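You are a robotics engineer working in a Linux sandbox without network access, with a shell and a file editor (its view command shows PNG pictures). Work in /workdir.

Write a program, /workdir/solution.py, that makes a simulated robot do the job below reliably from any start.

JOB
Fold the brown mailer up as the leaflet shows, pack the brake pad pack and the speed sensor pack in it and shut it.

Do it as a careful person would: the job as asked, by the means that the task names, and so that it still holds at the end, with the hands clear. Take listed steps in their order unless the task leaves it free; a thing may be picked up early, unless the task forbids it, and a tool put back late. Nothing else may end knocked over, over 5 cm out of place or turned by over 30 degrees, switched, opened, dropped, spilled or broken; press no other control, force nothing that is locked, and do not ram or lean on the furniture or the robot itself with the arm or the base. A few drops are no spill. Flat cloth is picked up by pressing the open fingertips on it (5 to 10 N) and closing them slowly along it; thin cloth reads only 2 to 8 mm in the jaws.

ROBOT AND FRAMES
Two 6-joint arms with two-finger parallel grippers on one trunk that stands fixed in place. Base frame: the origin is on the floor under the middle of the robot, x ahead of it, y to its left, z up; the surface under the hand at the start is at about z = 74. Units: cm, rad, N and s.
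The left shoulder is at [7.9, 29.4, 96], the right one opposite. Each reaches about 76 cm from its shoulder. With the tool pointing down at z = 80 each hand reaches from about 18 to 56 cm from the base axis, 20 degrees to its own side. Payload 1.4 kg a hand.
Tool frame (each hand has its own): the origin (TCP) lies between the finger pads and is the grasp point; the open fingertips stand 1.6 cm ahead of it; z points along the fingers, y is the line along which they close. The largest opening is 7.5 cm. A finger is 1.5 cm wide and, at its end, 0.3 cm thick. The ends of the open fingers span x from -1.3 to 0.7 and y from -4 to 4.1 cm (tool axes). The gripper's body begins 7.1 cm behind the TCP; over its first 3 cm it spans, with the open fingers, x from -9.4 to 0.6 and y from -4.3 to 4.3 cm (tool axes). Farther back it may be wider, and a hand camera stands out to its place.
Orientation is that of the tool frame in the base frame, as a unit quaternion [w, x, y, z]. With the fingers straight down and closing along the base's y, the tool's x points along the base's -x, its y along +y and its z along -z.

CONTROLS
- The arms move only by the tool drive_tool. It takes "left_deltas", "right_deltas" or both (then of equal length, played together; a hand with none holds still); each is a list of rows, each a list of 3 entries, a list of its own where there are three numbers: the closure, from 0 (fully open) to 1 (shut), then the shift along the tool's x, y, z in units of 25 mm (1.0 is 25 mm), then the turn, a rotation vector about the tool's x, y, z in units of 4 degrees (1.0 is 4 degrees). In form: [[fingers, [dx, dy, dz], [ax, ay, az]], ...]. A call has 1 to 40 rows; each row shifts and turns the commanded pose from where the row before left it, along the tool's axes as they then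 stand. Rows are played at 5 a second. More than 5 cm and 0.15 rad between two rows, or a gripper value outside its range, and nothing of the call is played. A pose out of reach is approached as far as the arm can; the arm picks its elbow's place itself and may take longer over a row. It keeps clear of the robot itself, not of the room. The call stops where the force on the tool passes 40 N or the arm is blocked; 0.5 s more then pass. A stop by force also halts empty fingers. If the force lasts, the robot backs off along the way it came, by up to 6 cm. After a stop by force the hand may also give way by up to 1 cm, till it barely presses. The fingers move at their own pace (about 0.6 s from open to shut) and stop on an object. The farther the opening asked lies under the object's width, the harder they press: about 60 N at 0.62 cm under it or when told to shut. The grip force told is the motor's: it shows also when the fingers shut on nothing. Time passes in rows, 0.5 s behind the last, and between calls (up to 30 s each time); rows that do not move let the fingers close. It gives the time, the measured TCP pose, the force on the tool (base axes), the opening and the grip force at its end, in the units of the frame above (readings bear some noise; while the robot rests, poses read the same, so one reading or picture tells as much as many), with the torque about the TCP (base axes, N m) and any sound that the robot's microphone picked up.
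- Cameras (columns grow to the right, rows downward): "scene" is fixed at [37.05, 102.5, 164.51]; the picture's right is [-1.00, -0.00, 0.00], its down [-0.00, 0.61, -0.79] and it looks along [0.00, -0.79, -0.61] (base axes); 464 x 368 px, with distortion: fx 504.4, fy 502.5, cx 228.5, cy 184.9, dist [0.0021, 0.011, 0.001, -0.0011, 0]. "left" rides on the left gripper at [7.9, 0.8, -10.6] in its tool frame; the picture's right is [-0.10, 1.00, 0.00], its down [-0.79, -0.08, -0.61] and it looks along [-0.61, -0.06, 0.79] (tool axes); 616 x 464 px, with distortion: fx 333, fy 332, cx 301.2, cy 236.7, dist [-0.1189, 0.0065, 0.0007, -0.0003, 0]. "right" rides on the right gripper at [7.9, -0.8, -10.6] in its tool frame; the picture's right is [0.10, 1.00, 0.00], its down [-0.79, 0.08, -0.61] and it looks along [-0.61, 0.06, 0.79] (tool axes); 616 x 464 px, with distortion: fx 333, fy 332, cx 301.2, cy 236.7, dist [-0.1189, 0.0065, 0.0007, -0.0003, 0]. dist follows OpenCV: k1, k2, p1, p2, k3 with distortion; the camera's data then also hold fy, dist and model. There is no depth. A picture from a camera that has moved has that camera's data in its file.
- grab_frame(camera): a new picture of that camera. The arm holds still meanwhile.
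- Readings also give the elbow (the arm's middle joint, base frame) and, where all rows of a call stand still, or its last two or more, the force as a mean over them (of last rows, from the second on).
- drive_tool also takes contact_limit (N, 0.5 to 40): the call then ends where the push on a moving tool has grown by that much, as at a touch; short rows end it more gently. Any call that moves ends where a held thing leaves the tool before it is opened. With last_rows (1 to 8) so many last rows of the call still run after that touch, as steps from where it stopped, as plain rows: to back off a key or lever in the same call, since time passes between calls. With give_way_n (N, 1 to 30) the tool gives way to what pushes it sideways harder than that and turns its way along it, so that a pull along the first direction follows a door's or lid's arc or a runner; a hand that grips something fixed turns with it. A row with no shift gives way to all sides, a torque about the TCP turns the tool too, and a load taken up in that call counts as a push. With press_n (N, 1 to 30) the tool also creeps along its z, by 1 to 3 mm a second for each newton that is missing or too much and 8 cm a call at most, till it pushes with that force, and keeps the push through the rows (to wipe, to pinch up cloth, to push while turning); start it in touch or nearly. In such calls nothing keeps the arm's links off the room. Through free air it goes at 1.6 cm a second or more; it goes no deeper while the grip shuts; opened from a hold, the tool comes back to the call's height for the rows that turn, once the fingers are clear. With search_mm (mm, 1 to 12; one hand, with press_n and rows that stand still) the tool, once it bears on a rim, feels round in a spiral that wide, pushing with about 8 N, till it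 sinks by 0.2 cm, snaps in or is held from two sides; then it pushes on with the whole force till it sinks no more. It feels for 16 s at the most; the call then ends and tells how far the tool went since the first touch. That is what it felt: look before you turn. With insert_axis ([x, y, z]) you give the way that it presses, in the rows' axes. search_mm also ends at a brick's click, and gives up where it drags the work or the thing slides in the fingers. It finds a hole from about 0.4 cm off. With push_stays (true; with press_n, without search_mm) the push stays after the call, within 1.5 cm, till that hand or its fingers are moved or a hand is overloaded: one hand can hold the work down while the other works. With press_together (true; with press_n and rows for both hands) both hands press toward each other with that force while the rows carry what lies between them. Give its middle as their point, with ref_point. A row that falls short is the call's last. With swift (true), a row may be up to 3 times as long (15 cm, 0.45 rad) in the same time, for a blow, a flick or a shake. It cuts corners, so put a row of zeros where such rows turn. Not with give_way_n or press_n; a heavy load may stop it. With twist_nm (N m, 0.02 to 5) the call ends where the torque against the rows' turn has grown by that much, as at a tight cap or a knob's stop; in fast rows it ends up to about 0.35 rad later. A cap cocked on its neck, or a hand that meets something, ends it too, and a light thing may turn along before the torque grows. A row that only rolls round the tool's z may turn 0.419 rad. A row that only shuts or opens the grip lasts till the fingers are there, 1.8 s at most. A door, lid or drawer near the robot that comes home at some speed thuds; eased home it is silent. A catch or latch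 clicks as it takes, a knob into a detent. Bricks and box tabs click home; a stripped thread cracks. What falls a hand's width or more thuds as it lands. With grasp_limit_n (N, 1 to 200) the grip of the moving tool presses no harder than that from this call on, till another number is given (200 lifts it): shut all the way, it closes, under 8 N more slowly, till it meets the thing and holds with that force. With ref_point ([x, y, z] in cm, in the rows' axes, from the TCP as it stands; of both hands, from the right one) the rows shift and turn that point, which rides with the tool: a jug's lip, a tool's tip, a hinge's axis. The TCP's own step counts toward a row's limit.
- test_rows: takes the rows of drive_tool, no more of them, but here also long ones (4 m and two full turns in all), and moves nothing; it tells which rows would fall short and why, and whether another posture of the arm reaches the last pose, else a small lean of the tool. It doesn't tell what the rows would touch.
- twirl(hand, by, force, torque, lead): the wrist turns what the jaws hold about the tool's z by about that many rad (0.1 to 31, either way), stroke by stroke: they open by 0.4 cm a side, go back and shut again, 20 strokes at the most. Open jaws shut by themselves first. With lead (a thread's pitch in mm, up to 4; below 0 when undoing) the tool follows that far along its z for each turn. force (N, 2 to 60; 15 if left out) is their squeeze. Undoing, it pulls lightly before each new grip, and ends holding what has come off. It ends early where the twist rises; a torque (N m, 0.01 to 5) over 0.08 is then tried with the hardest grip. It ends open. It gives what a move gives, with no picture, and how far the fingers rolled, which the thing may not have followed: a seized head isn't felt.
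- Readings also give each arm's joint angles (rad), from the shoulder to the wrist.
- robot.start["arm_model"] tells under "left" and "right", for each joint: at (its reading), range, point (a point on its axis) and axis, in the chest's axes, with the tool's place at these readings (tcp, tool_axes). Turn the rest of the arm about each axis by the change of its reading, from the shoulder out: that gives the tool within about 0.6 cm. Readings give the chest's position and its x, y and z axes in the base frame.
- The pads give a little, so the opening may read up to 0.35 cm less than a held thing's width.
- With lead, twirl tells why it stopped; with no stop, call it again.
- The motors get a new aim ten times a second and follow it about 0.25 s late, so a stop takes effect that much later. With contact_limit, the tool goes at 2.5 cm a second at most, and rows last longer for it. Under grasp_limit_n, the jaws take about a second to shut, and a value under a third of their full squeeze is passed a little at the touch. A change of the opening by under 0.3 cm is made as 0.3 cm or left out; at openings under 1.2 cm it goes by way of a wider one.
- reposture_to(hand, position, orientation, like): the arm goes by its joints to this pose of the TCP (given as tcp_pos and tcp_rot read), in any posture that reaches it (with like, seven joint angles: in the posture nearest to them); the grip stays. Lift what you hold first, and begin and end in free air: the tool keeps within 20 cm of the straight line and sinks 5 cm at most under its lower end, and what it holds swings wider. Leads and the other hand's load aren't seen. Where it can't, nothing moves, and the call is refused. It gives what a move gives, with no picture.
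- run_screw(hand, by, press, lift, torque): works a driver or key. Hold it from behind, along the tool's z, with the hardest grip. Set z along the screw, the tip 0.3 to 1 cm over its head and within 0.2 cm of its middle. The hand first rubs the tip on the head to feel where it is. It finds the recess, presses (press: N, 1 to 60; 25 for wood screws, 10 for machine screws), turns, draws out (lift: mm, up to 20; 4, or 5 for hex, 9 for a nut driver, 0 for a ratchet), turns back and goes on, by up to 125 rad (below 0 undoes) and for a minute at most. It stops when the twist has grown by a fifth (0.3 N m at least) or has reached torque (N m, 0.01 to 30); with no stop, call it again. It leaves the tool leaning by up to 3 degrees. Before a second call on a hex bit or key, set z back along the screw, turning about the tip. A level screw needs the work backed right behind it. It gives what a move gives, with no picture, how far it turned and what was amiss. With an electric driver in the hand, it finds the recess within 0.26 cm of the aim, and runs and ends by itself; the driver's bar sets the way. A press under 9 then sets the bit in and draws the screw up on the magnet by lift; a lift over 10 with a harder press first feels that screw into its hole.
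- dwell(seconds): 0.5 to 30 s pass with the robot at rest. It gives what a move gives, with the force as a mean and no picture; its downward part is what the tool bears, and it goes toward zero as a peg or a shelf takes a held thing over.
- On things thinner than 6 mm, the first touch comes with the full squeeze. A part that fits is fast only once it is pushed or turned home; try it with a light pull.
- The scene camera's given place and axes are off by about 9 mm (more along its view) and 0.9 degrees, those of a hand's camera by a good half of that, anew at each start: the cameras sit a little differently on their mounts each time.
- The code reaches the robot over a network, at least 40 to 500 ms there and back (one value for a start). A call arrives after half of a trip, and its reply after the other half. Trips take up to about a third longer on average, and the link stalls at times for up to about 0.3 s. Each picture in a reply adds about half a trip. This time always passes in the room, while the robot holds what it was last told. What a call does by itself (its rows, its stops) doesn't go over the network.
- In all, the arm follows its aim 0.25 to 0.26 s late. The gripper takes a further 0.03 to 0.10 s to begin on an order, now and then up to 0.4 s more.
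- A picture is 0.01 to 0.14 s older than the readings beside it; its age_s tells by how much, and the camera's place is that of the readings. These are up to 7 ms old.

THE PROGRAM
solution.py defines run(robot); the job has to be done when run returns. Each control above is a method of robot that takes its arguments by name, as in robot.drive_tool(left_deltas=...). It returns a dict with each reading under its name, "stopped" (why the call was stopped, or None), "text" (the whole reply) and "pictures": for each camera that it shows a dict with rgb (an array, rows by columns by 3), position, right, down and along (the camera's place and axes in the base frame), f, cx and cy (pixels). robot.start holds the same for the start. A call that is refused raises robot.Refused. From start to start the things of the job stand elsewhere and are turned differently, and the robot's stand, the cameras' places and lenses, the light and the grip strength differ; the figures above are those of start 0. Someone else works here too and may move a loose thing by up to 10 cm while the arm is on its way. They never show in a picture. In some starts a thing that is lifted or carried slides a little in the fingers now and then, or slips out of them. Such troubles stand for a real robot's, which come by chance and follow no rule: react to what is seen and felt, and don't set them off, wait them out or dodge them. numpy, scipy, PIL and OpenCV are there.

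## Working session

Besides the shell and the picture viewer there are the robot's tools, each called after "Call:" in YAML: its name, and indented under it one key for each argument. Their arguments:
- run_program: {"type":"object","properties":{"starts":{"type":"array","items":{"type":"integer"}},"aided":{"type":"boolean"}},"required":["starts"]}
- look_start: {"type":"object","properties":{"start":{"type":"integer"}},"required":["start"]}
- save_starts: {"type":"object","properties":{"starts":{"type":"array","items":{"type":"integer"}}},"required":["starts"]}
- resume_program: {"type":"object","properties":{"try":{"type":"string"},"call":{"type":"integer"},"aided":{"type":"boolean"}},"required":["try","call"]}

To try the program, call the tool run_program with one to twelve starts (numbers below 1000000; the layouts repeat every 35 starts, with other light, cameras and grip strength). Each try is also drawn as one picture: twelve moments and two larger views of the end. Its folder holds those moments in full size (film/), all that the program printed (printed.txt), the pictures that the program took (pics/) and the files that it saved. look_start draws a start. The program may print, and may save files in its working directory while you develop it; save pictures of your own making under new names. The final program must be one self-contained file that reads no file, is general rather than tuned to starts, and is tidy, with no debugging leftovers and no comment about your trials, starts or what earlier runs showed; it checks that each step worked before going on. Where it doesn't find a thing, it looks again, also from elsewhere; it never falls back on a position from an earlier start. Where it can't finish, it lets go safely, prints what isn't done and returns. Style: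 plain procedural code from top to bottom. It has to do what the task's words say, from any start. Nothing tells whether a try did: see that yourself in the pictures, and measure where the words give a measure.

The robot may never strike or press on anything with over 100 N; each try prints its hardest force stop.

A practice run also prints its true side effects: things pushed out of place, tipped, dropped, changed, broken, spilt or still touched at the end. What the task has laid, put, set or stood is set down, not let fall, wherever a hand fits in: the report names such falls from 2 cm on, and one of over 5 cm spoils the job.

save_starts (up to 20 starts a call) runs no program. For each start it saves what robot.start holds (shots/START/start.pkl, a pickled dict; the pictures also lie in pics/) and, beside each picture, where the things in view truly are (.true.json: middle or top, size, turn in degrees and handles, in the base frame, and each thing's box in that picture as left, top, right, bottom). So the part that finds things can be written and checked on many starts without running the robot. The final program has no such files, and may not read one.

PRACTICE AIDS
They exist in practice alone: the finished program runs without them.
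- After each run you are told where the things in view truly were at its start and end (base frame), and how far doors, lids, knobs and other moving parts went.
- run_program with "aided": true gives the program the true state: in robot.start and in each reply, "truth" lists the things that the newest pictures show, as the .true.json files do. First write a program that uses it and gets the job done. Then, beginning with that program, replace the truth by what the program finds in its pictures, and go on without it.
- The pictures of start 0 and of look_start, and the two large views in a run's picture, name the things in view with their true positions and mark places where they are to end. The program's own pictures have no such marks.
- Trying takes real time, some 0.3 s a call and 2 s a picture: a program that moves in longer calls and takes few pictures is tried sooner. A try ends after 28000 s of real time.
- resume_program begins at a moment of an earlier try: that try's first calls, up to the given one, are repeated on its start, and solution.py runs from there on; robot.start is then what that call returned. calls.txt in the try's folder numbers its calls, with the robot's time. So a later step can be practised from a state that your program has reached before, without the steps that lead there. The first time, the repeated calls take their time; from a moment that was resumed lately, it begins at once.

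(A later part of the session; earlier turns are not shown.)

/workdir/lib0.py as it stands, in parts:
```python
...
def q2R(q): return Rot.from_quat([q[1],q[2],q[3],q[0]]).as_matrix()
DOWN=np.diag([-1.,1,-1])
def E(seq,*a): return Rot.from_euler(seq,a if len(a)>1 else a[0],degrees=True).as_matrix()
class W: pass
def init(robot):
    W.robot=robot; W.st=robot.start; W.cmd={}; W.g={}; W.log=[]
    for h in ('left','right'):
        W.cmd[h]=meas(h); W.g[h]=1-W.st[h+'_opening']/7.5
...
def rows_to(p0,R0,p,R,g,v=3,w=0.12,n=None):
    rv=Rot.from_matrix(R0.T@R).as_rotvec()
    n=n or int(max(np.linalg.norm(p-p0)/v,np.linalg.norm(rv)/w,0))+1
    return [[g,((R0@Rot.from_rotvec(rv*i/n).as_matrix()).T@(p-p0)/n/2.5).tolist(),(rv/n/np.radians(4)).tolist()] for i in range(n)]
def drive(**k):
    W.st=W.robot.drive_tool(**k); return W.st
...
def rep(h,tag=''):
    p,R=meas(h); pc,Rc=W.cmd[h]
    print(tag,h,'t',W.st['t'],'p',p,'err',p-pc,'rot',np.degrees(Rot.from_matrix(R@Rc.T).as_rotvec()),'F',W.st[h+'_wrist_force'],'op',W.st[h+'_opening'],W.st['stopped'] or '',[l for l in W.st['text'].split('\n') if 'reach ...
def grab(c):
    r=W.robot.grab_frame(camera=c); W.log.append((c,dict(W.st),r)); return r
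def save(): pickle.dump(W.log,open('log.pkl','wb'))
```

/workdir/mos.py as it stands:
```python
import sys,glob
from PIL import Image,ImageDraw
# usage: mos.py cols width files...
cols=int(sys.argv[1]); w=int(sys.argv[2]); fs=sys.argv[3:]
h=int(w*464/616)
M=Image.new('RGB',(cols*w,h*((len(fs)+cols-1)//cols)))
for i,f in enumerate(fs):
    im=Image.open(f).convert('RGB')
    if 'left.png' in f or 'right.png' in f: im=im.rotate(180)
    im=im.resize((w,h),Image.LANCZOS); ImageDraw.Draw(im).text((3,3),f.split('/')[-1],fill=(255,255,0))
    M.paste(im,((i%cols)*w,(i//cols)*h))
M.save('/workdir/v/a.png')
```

View /workdir/v/a.png

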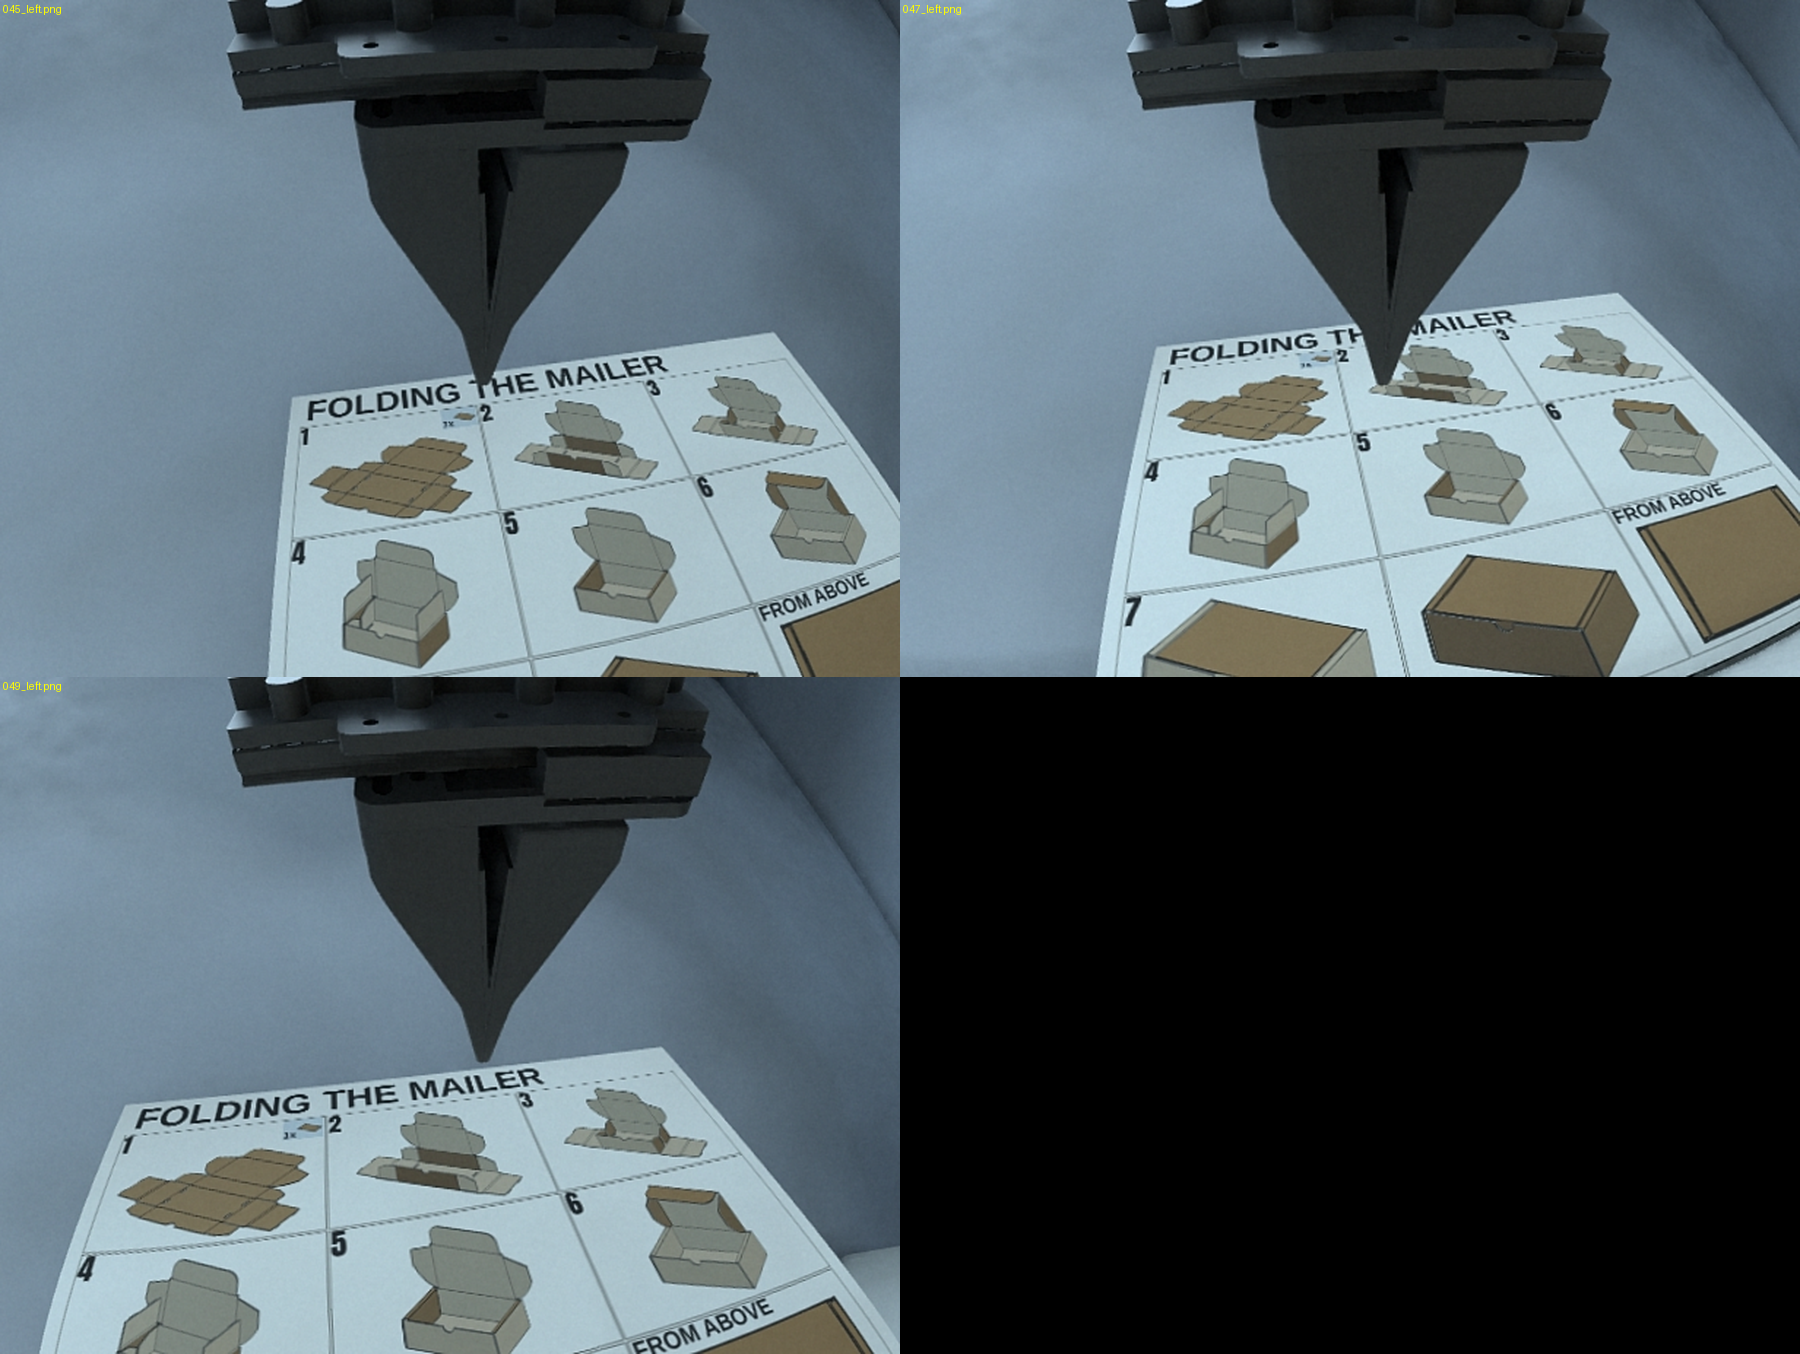

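```bash
cd /workdir; cat > kin.py <<'EOF'
import numpy as np,pickle
from scipy.spatial.transform import Rotation as Rot
np.set_printoptions(precision=3,suppress=True,linewidth=200)
def fk(m,q):
    R=np.eye(3);t=np.zeros(3);pts=[];ax=[]
    for a,p,q0,qi in zip(m['axis'],m['point'],m['at'],q):
        a=np.array(a);p=np.array(p)
        pts.append(R@p+t);ax.append(R@a)
        if a@a<.5: continue
        Ri=Rot.from_rotvec(a/np.linalg.norm(a)*(qi-q0)).as_matrix()
        t=R@(p-Ri@p)+t;R=R@Ri
    return R@np.array(m['tcp'])+t,R@np.array(m['tool_axes']).T,np.array(pts),np.array(ax)
if __name__=='__main__':
  for i in (0,5):
    s=pickle.load(open(f'shots/{i}/start.pkl','rb'))
    for h in ('left','right'):
        p,R,pts,ax=fk(s['arm_model'][h],[0,0,0,np.pi/2,np.pi/2,np.pi/2,0])
        print(h,p,'\n',R,'\n',np.c_[pts,ax])
EOF
python3 kin.py
```

```text
left [28.095 30.002  8.372] 
 [[-1.  0. -0.]
 [-0.  1.  0.]
 [ 0.  0. -1.]] 
 [[ 6.    30.    -4.09   0.     0.    -1.   ]
 [ 8.003 29.998  0.     0.     1.     0.   ]
 [ 8.003 29.998  0.     0.     0.     0.   ]
 [ 7.994 29.998 26.4    0.     1.     0.   ]
 [32.5   29.999 32.393  0.     1.     0.   ]
 [36.456 29.996 24.997  1.    -0.    -0.   ]
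 [32.494 30.002 21.472  0.    -0.     1.   ]]
right [ 28.107 -29.991   8.365] 
 [[-1. -0. -0.]
 [-0.  1.  0.]
 [ 0.  0. -1.]] 
 [[  6.    -30.     -4.09    0.      0.      1.   ]
 [  7.998 -29.997   0.     -0.      1.      0.   ]
 [  7.998 -29.997   0.      0.      0.      0.   ]
 [  7.999 -29.997  26.395  -0.      1.     -0.   ]
 [ 32.498 -29.995  32.398  -0.      1.     -0.   ]
 [ 36.453 -29.997  25.002  -1.     -0.      0.   ]
 [ 32.5   -29.994  21.468  -0.      0.     -1.   ]]
left [28.092 30.003  8.372] 
 [[-1. -0.  0.]
 [-0.  1. -0.]
 [-0.  0. -1.]] 
 [[ 6.    30.    -4.09   0.     0.    -1.   ]
 [ 8.003 29.999  0.    -0.     1.     0.   ]
 [ 8.003 29.999  0.     0.     0.     0.   ]
 [ 7.996 29.998 26.393 -0.     1.    -0.   ]
 [32.497 30.001 32.403 -0.     1.    -0.   ]
 [36.442 30.    25.001  1.     0.     0.   ]
 [32.496 30.004 21.472 -0.     0.     1.   ]]
right [ 28.1   -30.002   8.365] 
 [[-1.  0. -0.]
 [ 0.  1. -0.]
 [ 0. -0. -1.]] 
 [[  6.    -30.     -4.09    0.      0.      1.   ]
 [  8.003 -29.999   0.      0.      1.      0.   ]
 [  8.003 -29.999   0.      0.      0.      0.   ]
 [  7.998 -30.001  26.402   0.      1.      0.   ]
 [ 32.505 -30.002  32.398   0.      1.      0.   ]
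 [ 36.456 -30.004  24.994  -1.      0.      0.   ]
 [ 32.498 -29.998  21.467  -0.     -0.     -1.   ]]
```

```bash
cd /workdir; cat >> lib0.py <<'EOF'
SIDE={'left':1,'right':-1}
def ik(h,p,R):
    w=np.asarray(p,float)-16.63*R[:,2]-4.4*R[:,0]-[6,30*SIDE[h],96]
    az=np.arctan2(w[1],w[0]); c,s=np.cos(az),np.sin(az)
    M=np.array([[c,s,0],[-s,c,0],[0,0,1]])@R@DOWN
    a=np.arctan2(M[0,2],M[2,2]); b=-np.arcsin(np.clip(M[1,2],-1,1)); r=np.arctan2(M[1,0],M[1,1])
    u=np.hypot(w[0],w[1])-2+7.4*np.sin(a); v=w[2]+7.4*np.cos(a); d=np.hypot(u,v)
    e=np.arccos(np.clip((d*d-26.4**2-25.22**2)/(2*26.4*25.22),-1,1))
    q2=np.arctan2(u,v)-np.arctan2(25.22*np.sin(e),26.4+25.22*np.cos(e)); q3=e+0.2402
    q4=a-q2-q3+np.pi
    q=np.array([az,q2,q3,q4,b,r])
    return q,min((51.62-d)/10,1.536-abs(q4),1.536-abs(b),2.06-abs(r),3.05-q3,2.06-q2)
def frame(z,x):
    z=np.array(z,float);z/=np.linalg.norm(z);x=np.array(x,float);x-=z*(x@z);x/=np.linalg.norm(x)
    return np.c_[x,np.cross(z,x),z]
def path(h,pts,g=None,v=3,w=0.12,**k):
    if g is not None: W.g[h]=g
    rows=[];p0,R0=W.cmd[h]
    for p,R in pts:
        p=np.array(p,float); rows+=rows_to(p0,R0,p,R,W.g[h],v,w); p0,R0=p,R
    for i in range(0,len(rows),40): drive(**{h+'_deltas':rows[i:i+40]},**k)
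    W.cmd[h]=(p0,R0); rep(h)
def mv(h,p,R,g=None,**k): path(h,[(p,R)],g,**k)
EOF
python3 -c "
from lib0 import *
s=pickle.load(open('shots/0/start.pkl','rb'))
for h in SIDE: print(ik(h,s[h+'_tcp_pos'],q2R(s[h+'_tcp_rot'])),s[h+'_joint angles'])
for x in ([0,0,1],[1,0,0],[-1,0,0],[0,0,-1]):
    print(x,ik('right',[36,14,88],frame([0.3,1,0],x)))
"
cat > exp.py <<'EOF'
def run(robot):
    init(robot)
    mv('left',[42,10,108],E('y',8)@DOWN,1)
    mv('right',[30,-10,98],DOWN,1)
    z=[0.3,1,0]
    for x,g in (([0,0,1],1),([0,0,1],0),([1,0,1],0),([1,0,0],0),([1,0,0],1),([0,0,1],1),([-1,0,0],1)):
        mv('right',[36,18,87],frame(z,x),g); drive(right_deltas=[[g,[0,0,0],[0,0,0]]]*3)
        grab('left'); grab('scene')
    save()
EOF
cat lib0.py exp.py > solution.py
```

```text
(array([-0.29,  0.23,  1.58,  1.31,  0.01,  0.27]), np.float64(0.2295784493835329)) [0.288, 0.236, 0.0, 1.581, 1.307, 1.581, 0.276]
(array([ 0.62,  0.4 ,  1.45,  1.28,  0.  , -0.61]), np.float64(0.2582091281563712)) [0.625, 0.403, 0.0, 1.449, 1.278, 1.569, 0.607]
[0, 0, 1] (array([ 0.84,  1.09,  2.1 , -1.61,  0.44,  3.14]), np.float64(-1.081592653589793))
[1, 0, 0] (array([ 0.95,  0.9 ,  2.24, -1.57,  0.33,  1.57]), np.float64(-0.03240798523350685))
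[-1, 0, 0] (array([ 0.74,  0.94,  2.07, -1.44,  0.54, -1.57]), np.float64(0.09274905617813234))
[0, 0, -1] (array([ 0.84,  0.75,  2.21, -1.39,  0.44,  0.  ]), np.float64(0.15023564529837996))
```

Call:
run_program:
  starts: [0]

```text
start 0: the program ran to its end; ended at 29 s after 30 calls; force stops 0; side effects: none; picture: runs/004_start0/film.png
truly, at the start (base frame, cm): brown mailer middle [40.3, 8.5, 74.1], turned 168.0 degrees; brake pad pack middle [36.1, 30.3, 74.8], turned 172.0 degrees; brown mailer inside top [40.3, 8.1, 74.3], turned 168.0 degrees; speed sensor pack middle [41.0, -34.0, 74.8], turned -33.0 degrees; brown mailer lid middle [36.9, -8.1, 74.1], turned to -0.0 degrees (shut 90.0, open 0.0); brown mailer right lid wing middle [26.8, -6.1, 74.1], turned to 0.0 degrees (shut 90.0, open 0.0); brown mailer tuck flap middle [35.3, -16.0, 74.1], turned to -0.0 degrees (shut 90.0, open 0.0); brown mailer back wall middle [38.6, 0.1, 74.1], turned to -0.0 degrees (shut 90.0, open 0.0); brown mailer right front ear middle [30.8, 19.0, 74.1], turned to -0.0 degrees (shut 90.0, open 0.0); brown mailer right back ear middle [27.4, 2.5, 74.1], turned to 0.0 degrees (shut 90.0, open 0.0); brown mailer front wall middle [42.1, 16.8, 74.1], turned to 0.0 degrees (shut 90.0, open 0.0); brown mailer left lid wing middle [47.0, -10.3, 74.1], turned to 0.0 degrees (shut 90.0, open 0.0); brown mailer right outer wall middle [28.3, 10.9, 74.1], turned to -0.0 degrees (shut 90.0, open 0.0); brown mailer right wall top middle [25.2, 11.6, 74.1], turned to -0.0 degrees (shut 90.0, open 0.0); brown mailer right inner wall middle [22.1, 12.2, 74.1], turned to 0.0 degrees (shut 90.0, open 0.0); brown mailer left back ear middle [49.9, -2.1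, 74.1], turned to 0.0 degrees (shut 90.0, open 0.0)
truly, at the end (base frame, cm): brown mailer middle [40.3, 8.5, 74.1], turned 168.0 degrees; brake pad pack middle [36.1, 30.3, 74.8], turned 172.0 degrees; brown mailer inside top [40.3, 8.1, 74.3], turned 168.0 degrees; brown mailer right outer wall middle [28.3, 10.9, 74.1], turned to -0.0 degrees (shut 90.0, open 0.0); brown mailer right back ear middle [27.4, 2.5, 74.1], turned to 0.0 degrees (shut 90.0, open 0.0); brown mailer right wall top middle [25.2, 11.6, 74.1], turned to -0.0 degrees (shut 90.0, open 0.0); brown mailer back wall middle [38.6, 0.1, 74.1], turned to -0.0 degrees (shut 90.0, open 0.0); brown mailer right front ear middle [30.8, 19.0, 74.1], turned to -0.0 degrees (shut 90.0, open 0.0); brown mailer front wall middle [42.1, 16.8, 74.1], turned to 0.0 degrees (shut 90.0, open 0.0); brown mailer right inner wall middle [22.1, 12.2, 74.1], turned to 0.0 degrees (shut 90.0, open 0.0); brown mailer right lid wing middle [26.8, -6.1, 74.1], turned to 0.0 degrees (shut 90.0, open 0.0); brown mailer lid middle [36.9, -8.1, 74.1], turned to -0.0 degrees (shut 90.0, open 0.0); brown mailer left outer wall middle [52.3, 6.0, 74.1], turned to -0.0 degrees (shut 90.0, open 0.0); brown mailer left back ear middle [49.9, -2.1, 74.1], turned to 0.0 degrees (shut 90.0, open 0.0); brown mailer left front ear middle [53.3, 14.4, 74.1], turned to -0.0 degrees (shut 90.0, open 0.0); brown mailer left wall top middle [55.5, 5.3, 74.1], turned to 0.0 degrees (shut 90.0, open 0.0)
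truly, parts that move: brown mailer lid turns from 90 (shut) to 0 (open) degrees: -0 at the start, -0 to -0 on the way, -0 at the end; brown mailer right lid wing turns from 90 (shut) to 0 (open) degrees: 0 at the start, 0 to 0 on the way, 0 at the end; brown mailer tuck flap turns from 90 (shut) to 0 (open) degrees: -0 at the start, -0 to -0 on the way, -0 at the end; brown mailer back wall turns from 90 (shut) to 0 (open) degrees: -0 at the start, -0 to -0 on the way, -0 at the end; brown mailer right front ear turns from 90 (shut) to 0 (open) degrees: -0 at the start, -0 to -0 on the way, -0 at the end; brown mailer right back ear turns from 90 (shut) to 0 (open) degrees: 0 at the start, 0 to 0 on the way, 0 at the end; brown mailer front wall turns from 90 (shut) to 0 (open) degrees: 0 at the start, 0 to 0 on the way, 0 at the end; brown mailer left lid wing turns from 90 (shut) to 0 (open) degrees: 0 at the start, 0 to 0 on the way, 0 at the end
 left t 1.5 p [ 36.67  17.71 100.6 ] err [-5.33  7.71 -7.4 ] rot [ 0.38 -8.   -1.18] F [-9.8, 4.2, -6.1] op 0.0  ['left hand out of reach, approached as far as the arm can: row 2 (row 2: joint 4 at its end (1 is at the shoulder); short by 0.6 cm and 0.0 rad)']
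 right t 3.0 p [30.52 -9.37 97.68] err [ 0.52  0.63 -0.32] rot [ 0.34 -0.46  0.92] F [6.4, 6.0, 3.2] op 0.0  []
 right t 6.3 p [34.3   8.37 91.14] err [-1.7  -9.63  4.14] rot [-29.31 -21.81  27.51] F [1.6, -0.8, 3.9] op 0.0  ['right hand out of reach, approached as far as the arm can: row 13 (row 13: joint 6 at its end (1 is at the shoulder); short by 0.8 cm and 0.052 rad)']
 right t 9.1 p [34.56  8.58 91.56] err [-1.44 -9.42  4.56] rot [-28.49 -22.44  26.99] F [1.1, -1.4, 5.7] op 7.47  []
 right t 11.7 p [34.5   8.55 91.55] err [-1.5  -9.45  4.55] rot [-29.8  -66.    34.79] F [-1.3, -1.8, 4.6] op 7.47  ['right hand out of reach, approached as far as the arm can: row 1 (row 1: joint 6 at its end (1 is at the shoulder); short by 0.1 cm and 0.105 rad)']
 right t 14.2 p [34.52  8.5  91.52] err [-1.48 -9.5   4.52] rot [ -28.17 -112.84   40.12] F [-0.8, -0.7, 3.9] op 7.47  ['right hand out of reach, approached as far as the arm can: row 1 (row 1: joint 6 at its end (1 is at the shoulder); short by 0.2 cm and 0.105 rad)']
 right t 17.0 p [34.49  8.46 91.56] err [-1.51 -9.54  4.56] rot [ -27.94 -112.75   40.1 ] F [-0.9, -0.6, 2.7] op 0.0  []
 right t 22.1 p [33.93  8.02 89.4 ] err [-2.07 -9.98  2.4 ] rot [ -26.92 -106.69   41.72] F [-1.2, -1.5, -5.3] op 0.0  []
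 right t 27.1 p [34.02  8.24 89.3 ] err [-1.98 -9.76  2.3 ] rot [ -26.7  -105.79   42.57] F [8.1, 6.0, -3.2] op 0.0  []
```

```bash
cd /workdir; cat >> lib0.py <<'EOF'
def fk(h,q):
    az,q2,q3,q4,b,r=q; a=q2+q3+q4-np.pi; f=q2+q3-0.2402
    rad=2+26.4*np.sin(q2)+25.22*np.sin(f)-7.4*np.sin(a); z=26.4*np.cos(q2)+25.22*np.cos(f)-7.4*np.cos(a)
    R=Rot.from_euler('ZYX',[az,a,b]).as_matrix()@Rot.from_euler('z',r).as_matrix()@DOWN
    return np.array([6+rad*np.cos(az),30*SIDE[h]+rad*np.sin(az),96+z])+16.63*R[:,2]+4.4*R[:,0],R
def jmv(h,p,R,g=None,**k):
    q0,_=ik(h,*W.cmd[h]); q1,m=ik(h,p,R)
    if m<0: print('INFEASIBLE',h,p,q1,m)
    n=int(np.abs(q1-q0).max()/0.09)+1
    path(h,[fk(h,q0+(q1-q0)*(i+1)/n) for i in range(n)],g,v=4.5,w=0.145,**k)
def hold(h,n=2,g=None,**k):
    if g is not None: W.g[h]=g
    drive(**{h+'_deltas':[[W.g[h],[0,0,0],[0,0,0]]]*n},**k)
EOF
python3 -c "
from lib0 import *
R=frame([0.3,1,-.2],[1,0,0]);p=np.array([36,14,88.]);print(fk('right',ik('right',p,R)[0]),R)
for x in ([1,0,0],[-1,0,0],[0,0,-1]):
    print(x,ik('right',[36,20,86],frame([0.3,1,-.1],x)))
print(ik('left',[38,16,102],E('y',-5)@DOWN))
"
cat > exp.py <<'EOF'
def run(robot):
    init(robot)
    jmv('left',[38,16,102],E('y',-5)@DOWN,1)
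    jmv('right',[30,-10,92],DOWN,1)
    z=[0.3,1,-.1]
    for x,g in (([0,0,-1],1),([0,0,-1],0),([1,0,-1],0),([1,0,0],0),([1,0,0],1),([-1,0,0],1)):
        jmv('right',[36,20,86],frame(z,x),g); hold('right',3)
        grab('left')
    save()
EOF
cat lib0.py exp.py > solution.py
```

```text
(array([36., 14., 88.]), array([[ 0.96,  0.  ,  0.28],
       [-0.28, -0.2 ,  0.94],
       [ 0.06, -0.98, -0.19]])) [[ 0.96  0.    0.28]
 [-0.28 -0.2   0.94]
 [ 0.06 -0.98 -0.19]]
[1, 0, 0] (array([ 1.03,  0.96,  2.01, -1.29,  0.24,  1.62]), np.float64(0.24170594128205325))
[-1, 0, 0] (array([ 0.84,  1.  ,  1.86, -1.18,  0.44, -1.5 ]), np.float64(0.35451519840674584))
[0, 0, -1] (array([ 0.94,  0.83,  1.96, -1.12,  0.34,  0.03]), np.float64(0.41184081249923077))
(array([-0.38,  0.41,  1.15,  1.5 ,  0.03,  0.38]), np.float64(0.04067668522129031))
```

Call:
run_program:
  starts: [0]

```text
start 0: the program ran to its end; ended at 32 s after 20 calls; force stops 0; side effects: none; picture: runs/005_start0/film.png
truly, at the start (base frame, cm): brown mailer middle [40.3, 8.5, 74.1], turned 168.0 degrees; brake pad pack middle [36.1, 30.3, 74.8], turned 172.0 degrees; brown mailer inside top [40.3, 8.1, 74.3], turned 168.0 degrees; speed sensor pack middle [41.0, -34.0, 74.8], turned -33.0 degrees; brown mailer lid middle [36.9, -8.1, 74.1], turned to -0.0 degrees (shut 90.0, open 0.0); brown mailer right lid wing middle [26.8, -6.1, 74.1], turned to 0.0 degrees (shut 90.0, open 0.0); brown mailer tuck flap middle [35.3, -16.0, 74.1], turned to -0.0 degrees (shut 90.0, open 0.0); brown mailer back wall middle [38.6, 0.1, 74.1], turned to -0.0 degrees (shut 90.0, open 0.0); brown mailer right front ear middle [30.8, 19.0, 74.1], turned to -0.0 degrees (shut 90.0, open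 0.0); brown mailer right back ear middle [27.4, 2.5, 74.1], turned to 0.0 degrees (shut 90.0, open 0.0); brown mailer front wall middle [42.1, 16.8, 74.1], turned to 0.0 degrees (shut 90.0, open 0.0); brown mailer left lid wing middle [47.0, -10.3, 74.1], turned to 0.0 degrees (shut 90.0, open 0.0); brown mailer right outer wall middle [28.3, 10.9, 74.1], turned to -0.0 degrees (shut 90.0, open 0.0); brown mailer right wall top middle [25.2, 11.6, 74.1], turned to -0.0 degrees (shut 90.0, open 0.0); brown mailer right inner wall middle [22.1, 12.2, 74.1], turned to 0.0 degrees (shut 90.0, open 0.0); brown mailer left back ear middle [49.9, -2.1, 74.1], turned to 0.0 degrees (shut 90.0, open 0.0)
truly, at the end (base frame, cm): brown mailer middle [39.6, 9.0, 74.1], turned 168.0 degrees; brake pad pack middle [36.1, 30.3, 74.8], turned 172.0 degrees; brown mailer inside top [39.5, 8.6, 74.3], turned 168.0 degrees; speed sensor pack middle [41.0, -34.0, 74.8], turned -33.0 degrees; brown mailer right front ear middle [30.1, 19.6, 74.2], turned to 0.0 degrees (shut 90.0, open 0.0); brown mailer front wall middle [41.4, 17.3, 74.2], turned to 0.0 degrees (shut 90.0, open 0.0); brown mailer right outer wall middle [27.6, 11.5, 74.2], turned to 0.0 degrees (shut 90.0, open 0.0); brown mailer right wall top middle [24.5, 12.2, 74.2], turned to -0.0 degrees (shut 90.0, open 0.0); brown mailer right inner wall middle [21.3, 12.8, 74.2], turned to -0.0 degrees (shut 90.0, open 0.0); brown mailer left front ear middle [52.6, 14.9, 74.2], turned to -0.0 degrees (shut 90.0, open 0.0); brown mailer right back ear middle [26.7, 3.1, 74.2], turned to 0.0 degrees (shut 90.0, open 0.0); brown mailer back wall middle [37.9, 0.6, 74.2], turned to 0.0 degrees (shut 90.0, open 0.0); brown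 mailer left outer wall middle [51.6, 6.5, 74.1], turned to -0.0 degrees (shut 90.0, open 0.0); brown mailer left wall top middle [54.8, 5.8, 74.1], turned to 0.0 degrees (shut 90.0, open 0.0); brown mailer left back ear middle [49.1, -1.6, 74.2], turned to 0.0 degrees (shut 90.0, open 0.0); brown mailer left inner wall middle [57.9, 5.2, 74.1], turned to 0.0 degrees (shut 90.0, open 0.0)
truly, parts that move: brown mailer lid turns from 90 (shut) to 0 (open) degrees: -0 at the start, -0 to -0 on the way, -0 at the end; brown mailer right lid wing turns from 90 (shut) to 0 (open) degrees: 0 at the start, 0 to 0 on the way, 0 at the end; brown mailer tuck flap turns from 90 (shut) to 0 (open) degrees: -0 at the start, -0 to -0 on the way, -0 at the end; brown mailer back wall turns from 90 (shut) to 0 (open) degrees: -0 at the start, -0 to -0 on the way, 0 at the end; brown mailer right front ear turns from 90 (shut) to 0 (open) degrees: -0 at the start, -0 to -0 on the way, 0 at the end; brown mailer right back ear turns from 90 (shut) to 0 (open) degrees: 0 at the start, 0 to 0 on the way, 0 at the end; brown mailer front wall turns from 90 (shut) to 0 (open) degrees: 0 at the start, 0 to 0 on the way, 0 at the end; brown mailer left lid wing turns from 90 (shut) to 0 (open) degrees: 0 at the start, 0 to 0 on the way, 0 at the end
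 left t 1.6 p [ 38.14  16.06 102.31] err [0.14 0.06 0.31] rot [-1.45 -1.42 -0.98] F [-9.1, 4.5, -6.4] op 0.0  []
 right t 2.9 p [ 29.43 -10.08  91.44] err [-0.57 -0.08 -0.56] rot [-1.37  2.18  0.8 ] F [7.2, 7.0, 0.8] op 0.0  []
 right t 8.7 p [36.71 19.97 87.09] err [ 0.71 -0.03  1.09] rot [ 0.12  0.73 -1.43] F [1.3, 0.8, 4.5] op 0.0  []
 right t 11.3 p [36.68 20.09 87.37] err [0.68 0.09 1.37] rot [ 0.71 -0.04 -1.27] F [-0.8, -0.1, 5.5] op 7.47  []
 right t 15.2 p [36.37 20.46 87.41] err [0.37 0.46 1.41] rot [1.45 1.08 0.55] F [1.1, 0.9, 4.5] op 7.47  []
 right t 19.3 p [36.32 20.39 87.28] err [0.32 0.39 1.28] rot [1.23 1.33 0.44] F [0.7, 0.1, 4.8] op 7.47  []
 right t 21.9 p [36.31 20.37 87.32] err [0.31 0.37 1.32] rot [0.91 0.23 0.34] F [1.2, 0.9, 3.9] op 0.0  []
 right t 31.0 p [35.94 20.14 87.19] err [-0.06  0.14  1.19] rot [ 0.67 -3.15 -0.57] F [-6.1, -5.8, 5.4] op 0.0  []
```

```bash
cd /workdir; d=$(ls -d runs/* | tail -1); python3 mos.py 3 616 $(ls $d/pics/*left.png | tail -6)
```

```text
(no output)
```

View /workdir/v/a.png

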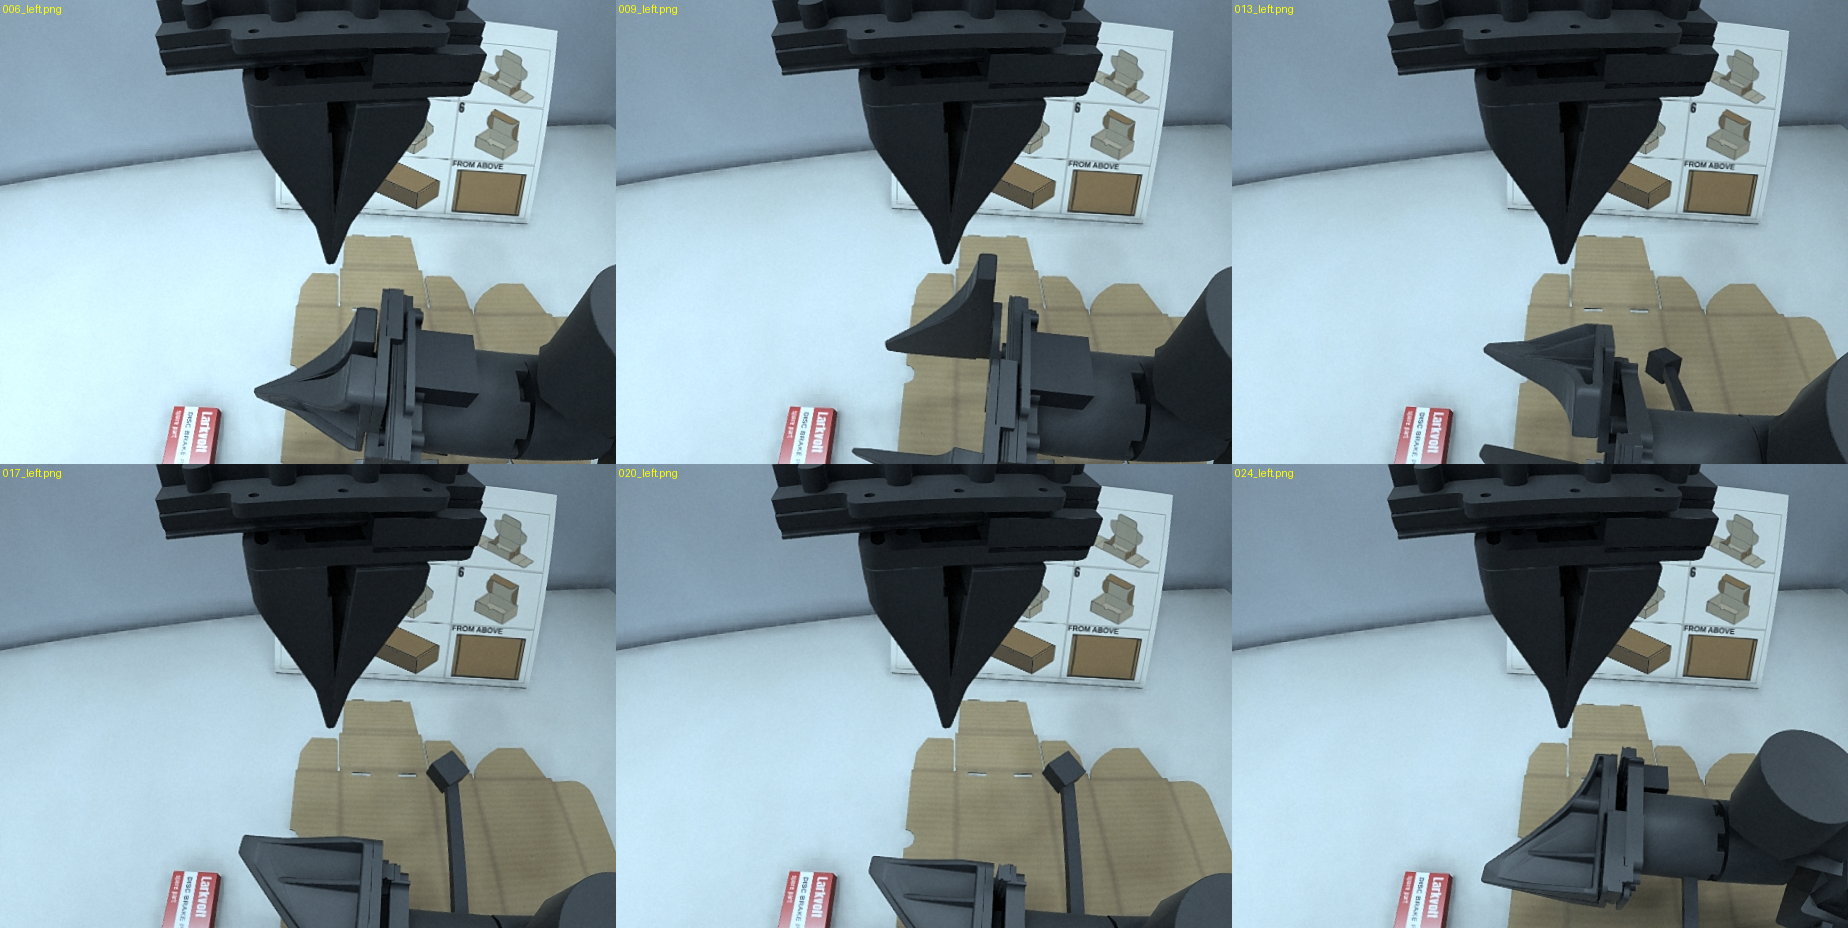

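```bash
cd /workdir; cat >> lib0.py <<'EOF'
import cv2
def project(pic,P):
    d=np.asarray(P,float)-pic['position']; z=d@np.array(pic['along'])
    x=d@np.array(pic['right'])/z; y=d@np.array(pic['down'])/z
    k1,k2,p1,p2,_=pic['dist']; r2=np.minimum(x*x+y*y,2.6); k=1+k1*r2+k2*r2*r2
    u=pic['f']*(x*k+2*p1*x*y+p2*(r2+2*x*x))+pic['cx']; v=pic['fy']*(y*k+p1*(r2+2*y*y)+2*p2*x*y)+pic['cy']
    return np.stack([np.where(z>0,u,-1e4),np.where(z>0,v,-1e4)],-1)
def rectify(pic,o,a,b,ra,rb,s):
    A,B=np.meshgrid(np.arange(*ra,1/s),np.arange(*rb,1/s))
    uv=project(pic,np.asarray(o)+A[...,None]*a+B[...,None]*b).astype(np.float32)
    return cv2.remap(pic['rgb'],uv[...,0],uv[...,1],cv2.INTER_CUBIC)
EOF
python3 -c "
from lib0 import *
L=pickle.load(open('runs/005_start0/log.pkl','rb'))
ims=[]
for i,ax in ((5,0),(4,0),(0,1),(1,1)):
    c,st,r=L[i];pic=r['pictures'][c];p=np.array(st['right_tcp_pos']);R=q2R(st['right_tcp_rot'])
    o=p+(R[:,0]*-2 if ax==1 else 0)
    im=rectify(pic,o,R[:,2],R[:,ax],(-18,4),(-11,11),32)
    im=(255*(im/255.)**0.6).astype(np.uint8)
    for k in range(0,22,2):
        cv2.line(im,(k*32,0),(k*32,704),(255,0,0),1);cv2.line(im,(0,k*32+32),(704,k*32+32),(255,0,0),1)
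        cv2.putText(im,str(k-18),(k*32,12),0,.45,(0,0,255));cv2.putText(im,str(k-10),(0,k*32+30),0,.45,(0,0,255))
    ims.append(im)
cv2.imwrite('v/a.png',np.vstack([np.hstack(ims[:2]),np.hstack(ims[2:])])[...,::-1])
"
```

```text
(no output)
```

View /workdir/v/a.png

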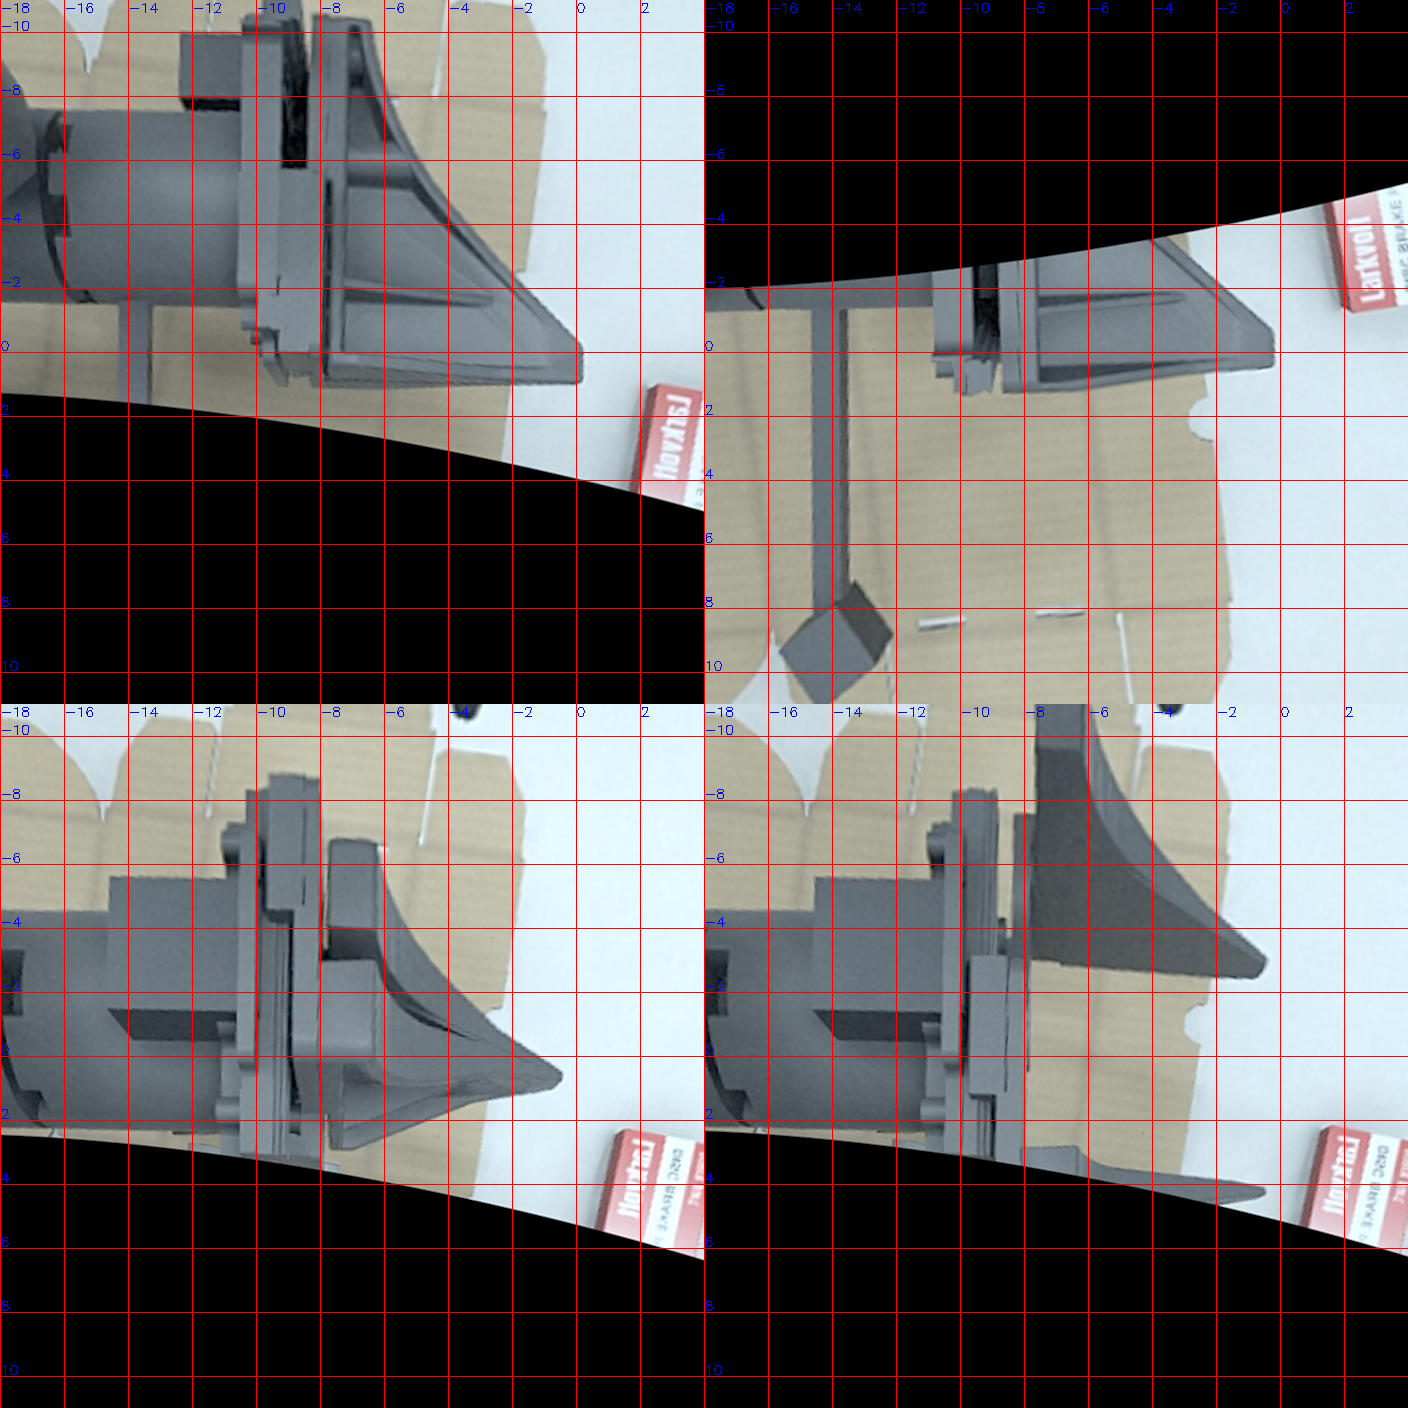

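```bash
cd /workdir; cat > tr.py <<'EOF'
from lib0 import *
import json
def truth_pose(things):
    T={t['name']:t for t in things}
    m=T['brown mailer'];c=np.array(m['centre']);a=np.radians(m['yaw'])
    num=den=0
    for nm,loc in (('lid',(0,11.45)),('tuck flap',(0,22.43)),('left inner wall',(-15.8,0)),('right inner wall',(15.8,0))):
        t=T.get('brown mailer '+nm)
        if t and abs(t['now'])<.5 and abs(t['pivot'][2]-74.1)<.15:
            v=np.array(t['pivot'])-c; w=loc[0]**2+loc[1]**2
            num+=w*((np.arctan2(v[1],v[0])-np.arctan2(loc[1],loc[0])-a+np.pi)%(2*np.pi)-np.pi); den+=w
    return c,a+(num/den if den else 0)
def start(i):
    s=pickle.load(open(f'/workdir/shots/{i}/start.pkl','rb'))
    th=sum((json.load(open(f'/workdir/shots/{i}/pics/000_{c}.true.json'))['things'] for c in ('scene','left','right')),[])
    return s,th
EOF
python3 -c "
from tr import *
ims=[]
for i,cam in ((4,'scene'),(6,'scene'),(11,'scene'),(14,'scene'),(0,'right'),(10,'left'),(14,'right'),(19,'right')):
    s,th=start(i);c,a=truth_pose(th)
    im=rectify(s['pictures'][cam],[c[0],c[1],74.3],np.array([np.cos(a),np.sin(a),0]),np.array([np.sin(a),-np.cos(a),0]),(-23,23),(-30,14),10)
    ims.append(im)
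cv2.imwrite('v/a.png',np.vstack([np.hstack(ims[:4]),np.hstack(ims[4:])])[...,::-1])
"
```

```text
(no output)
```

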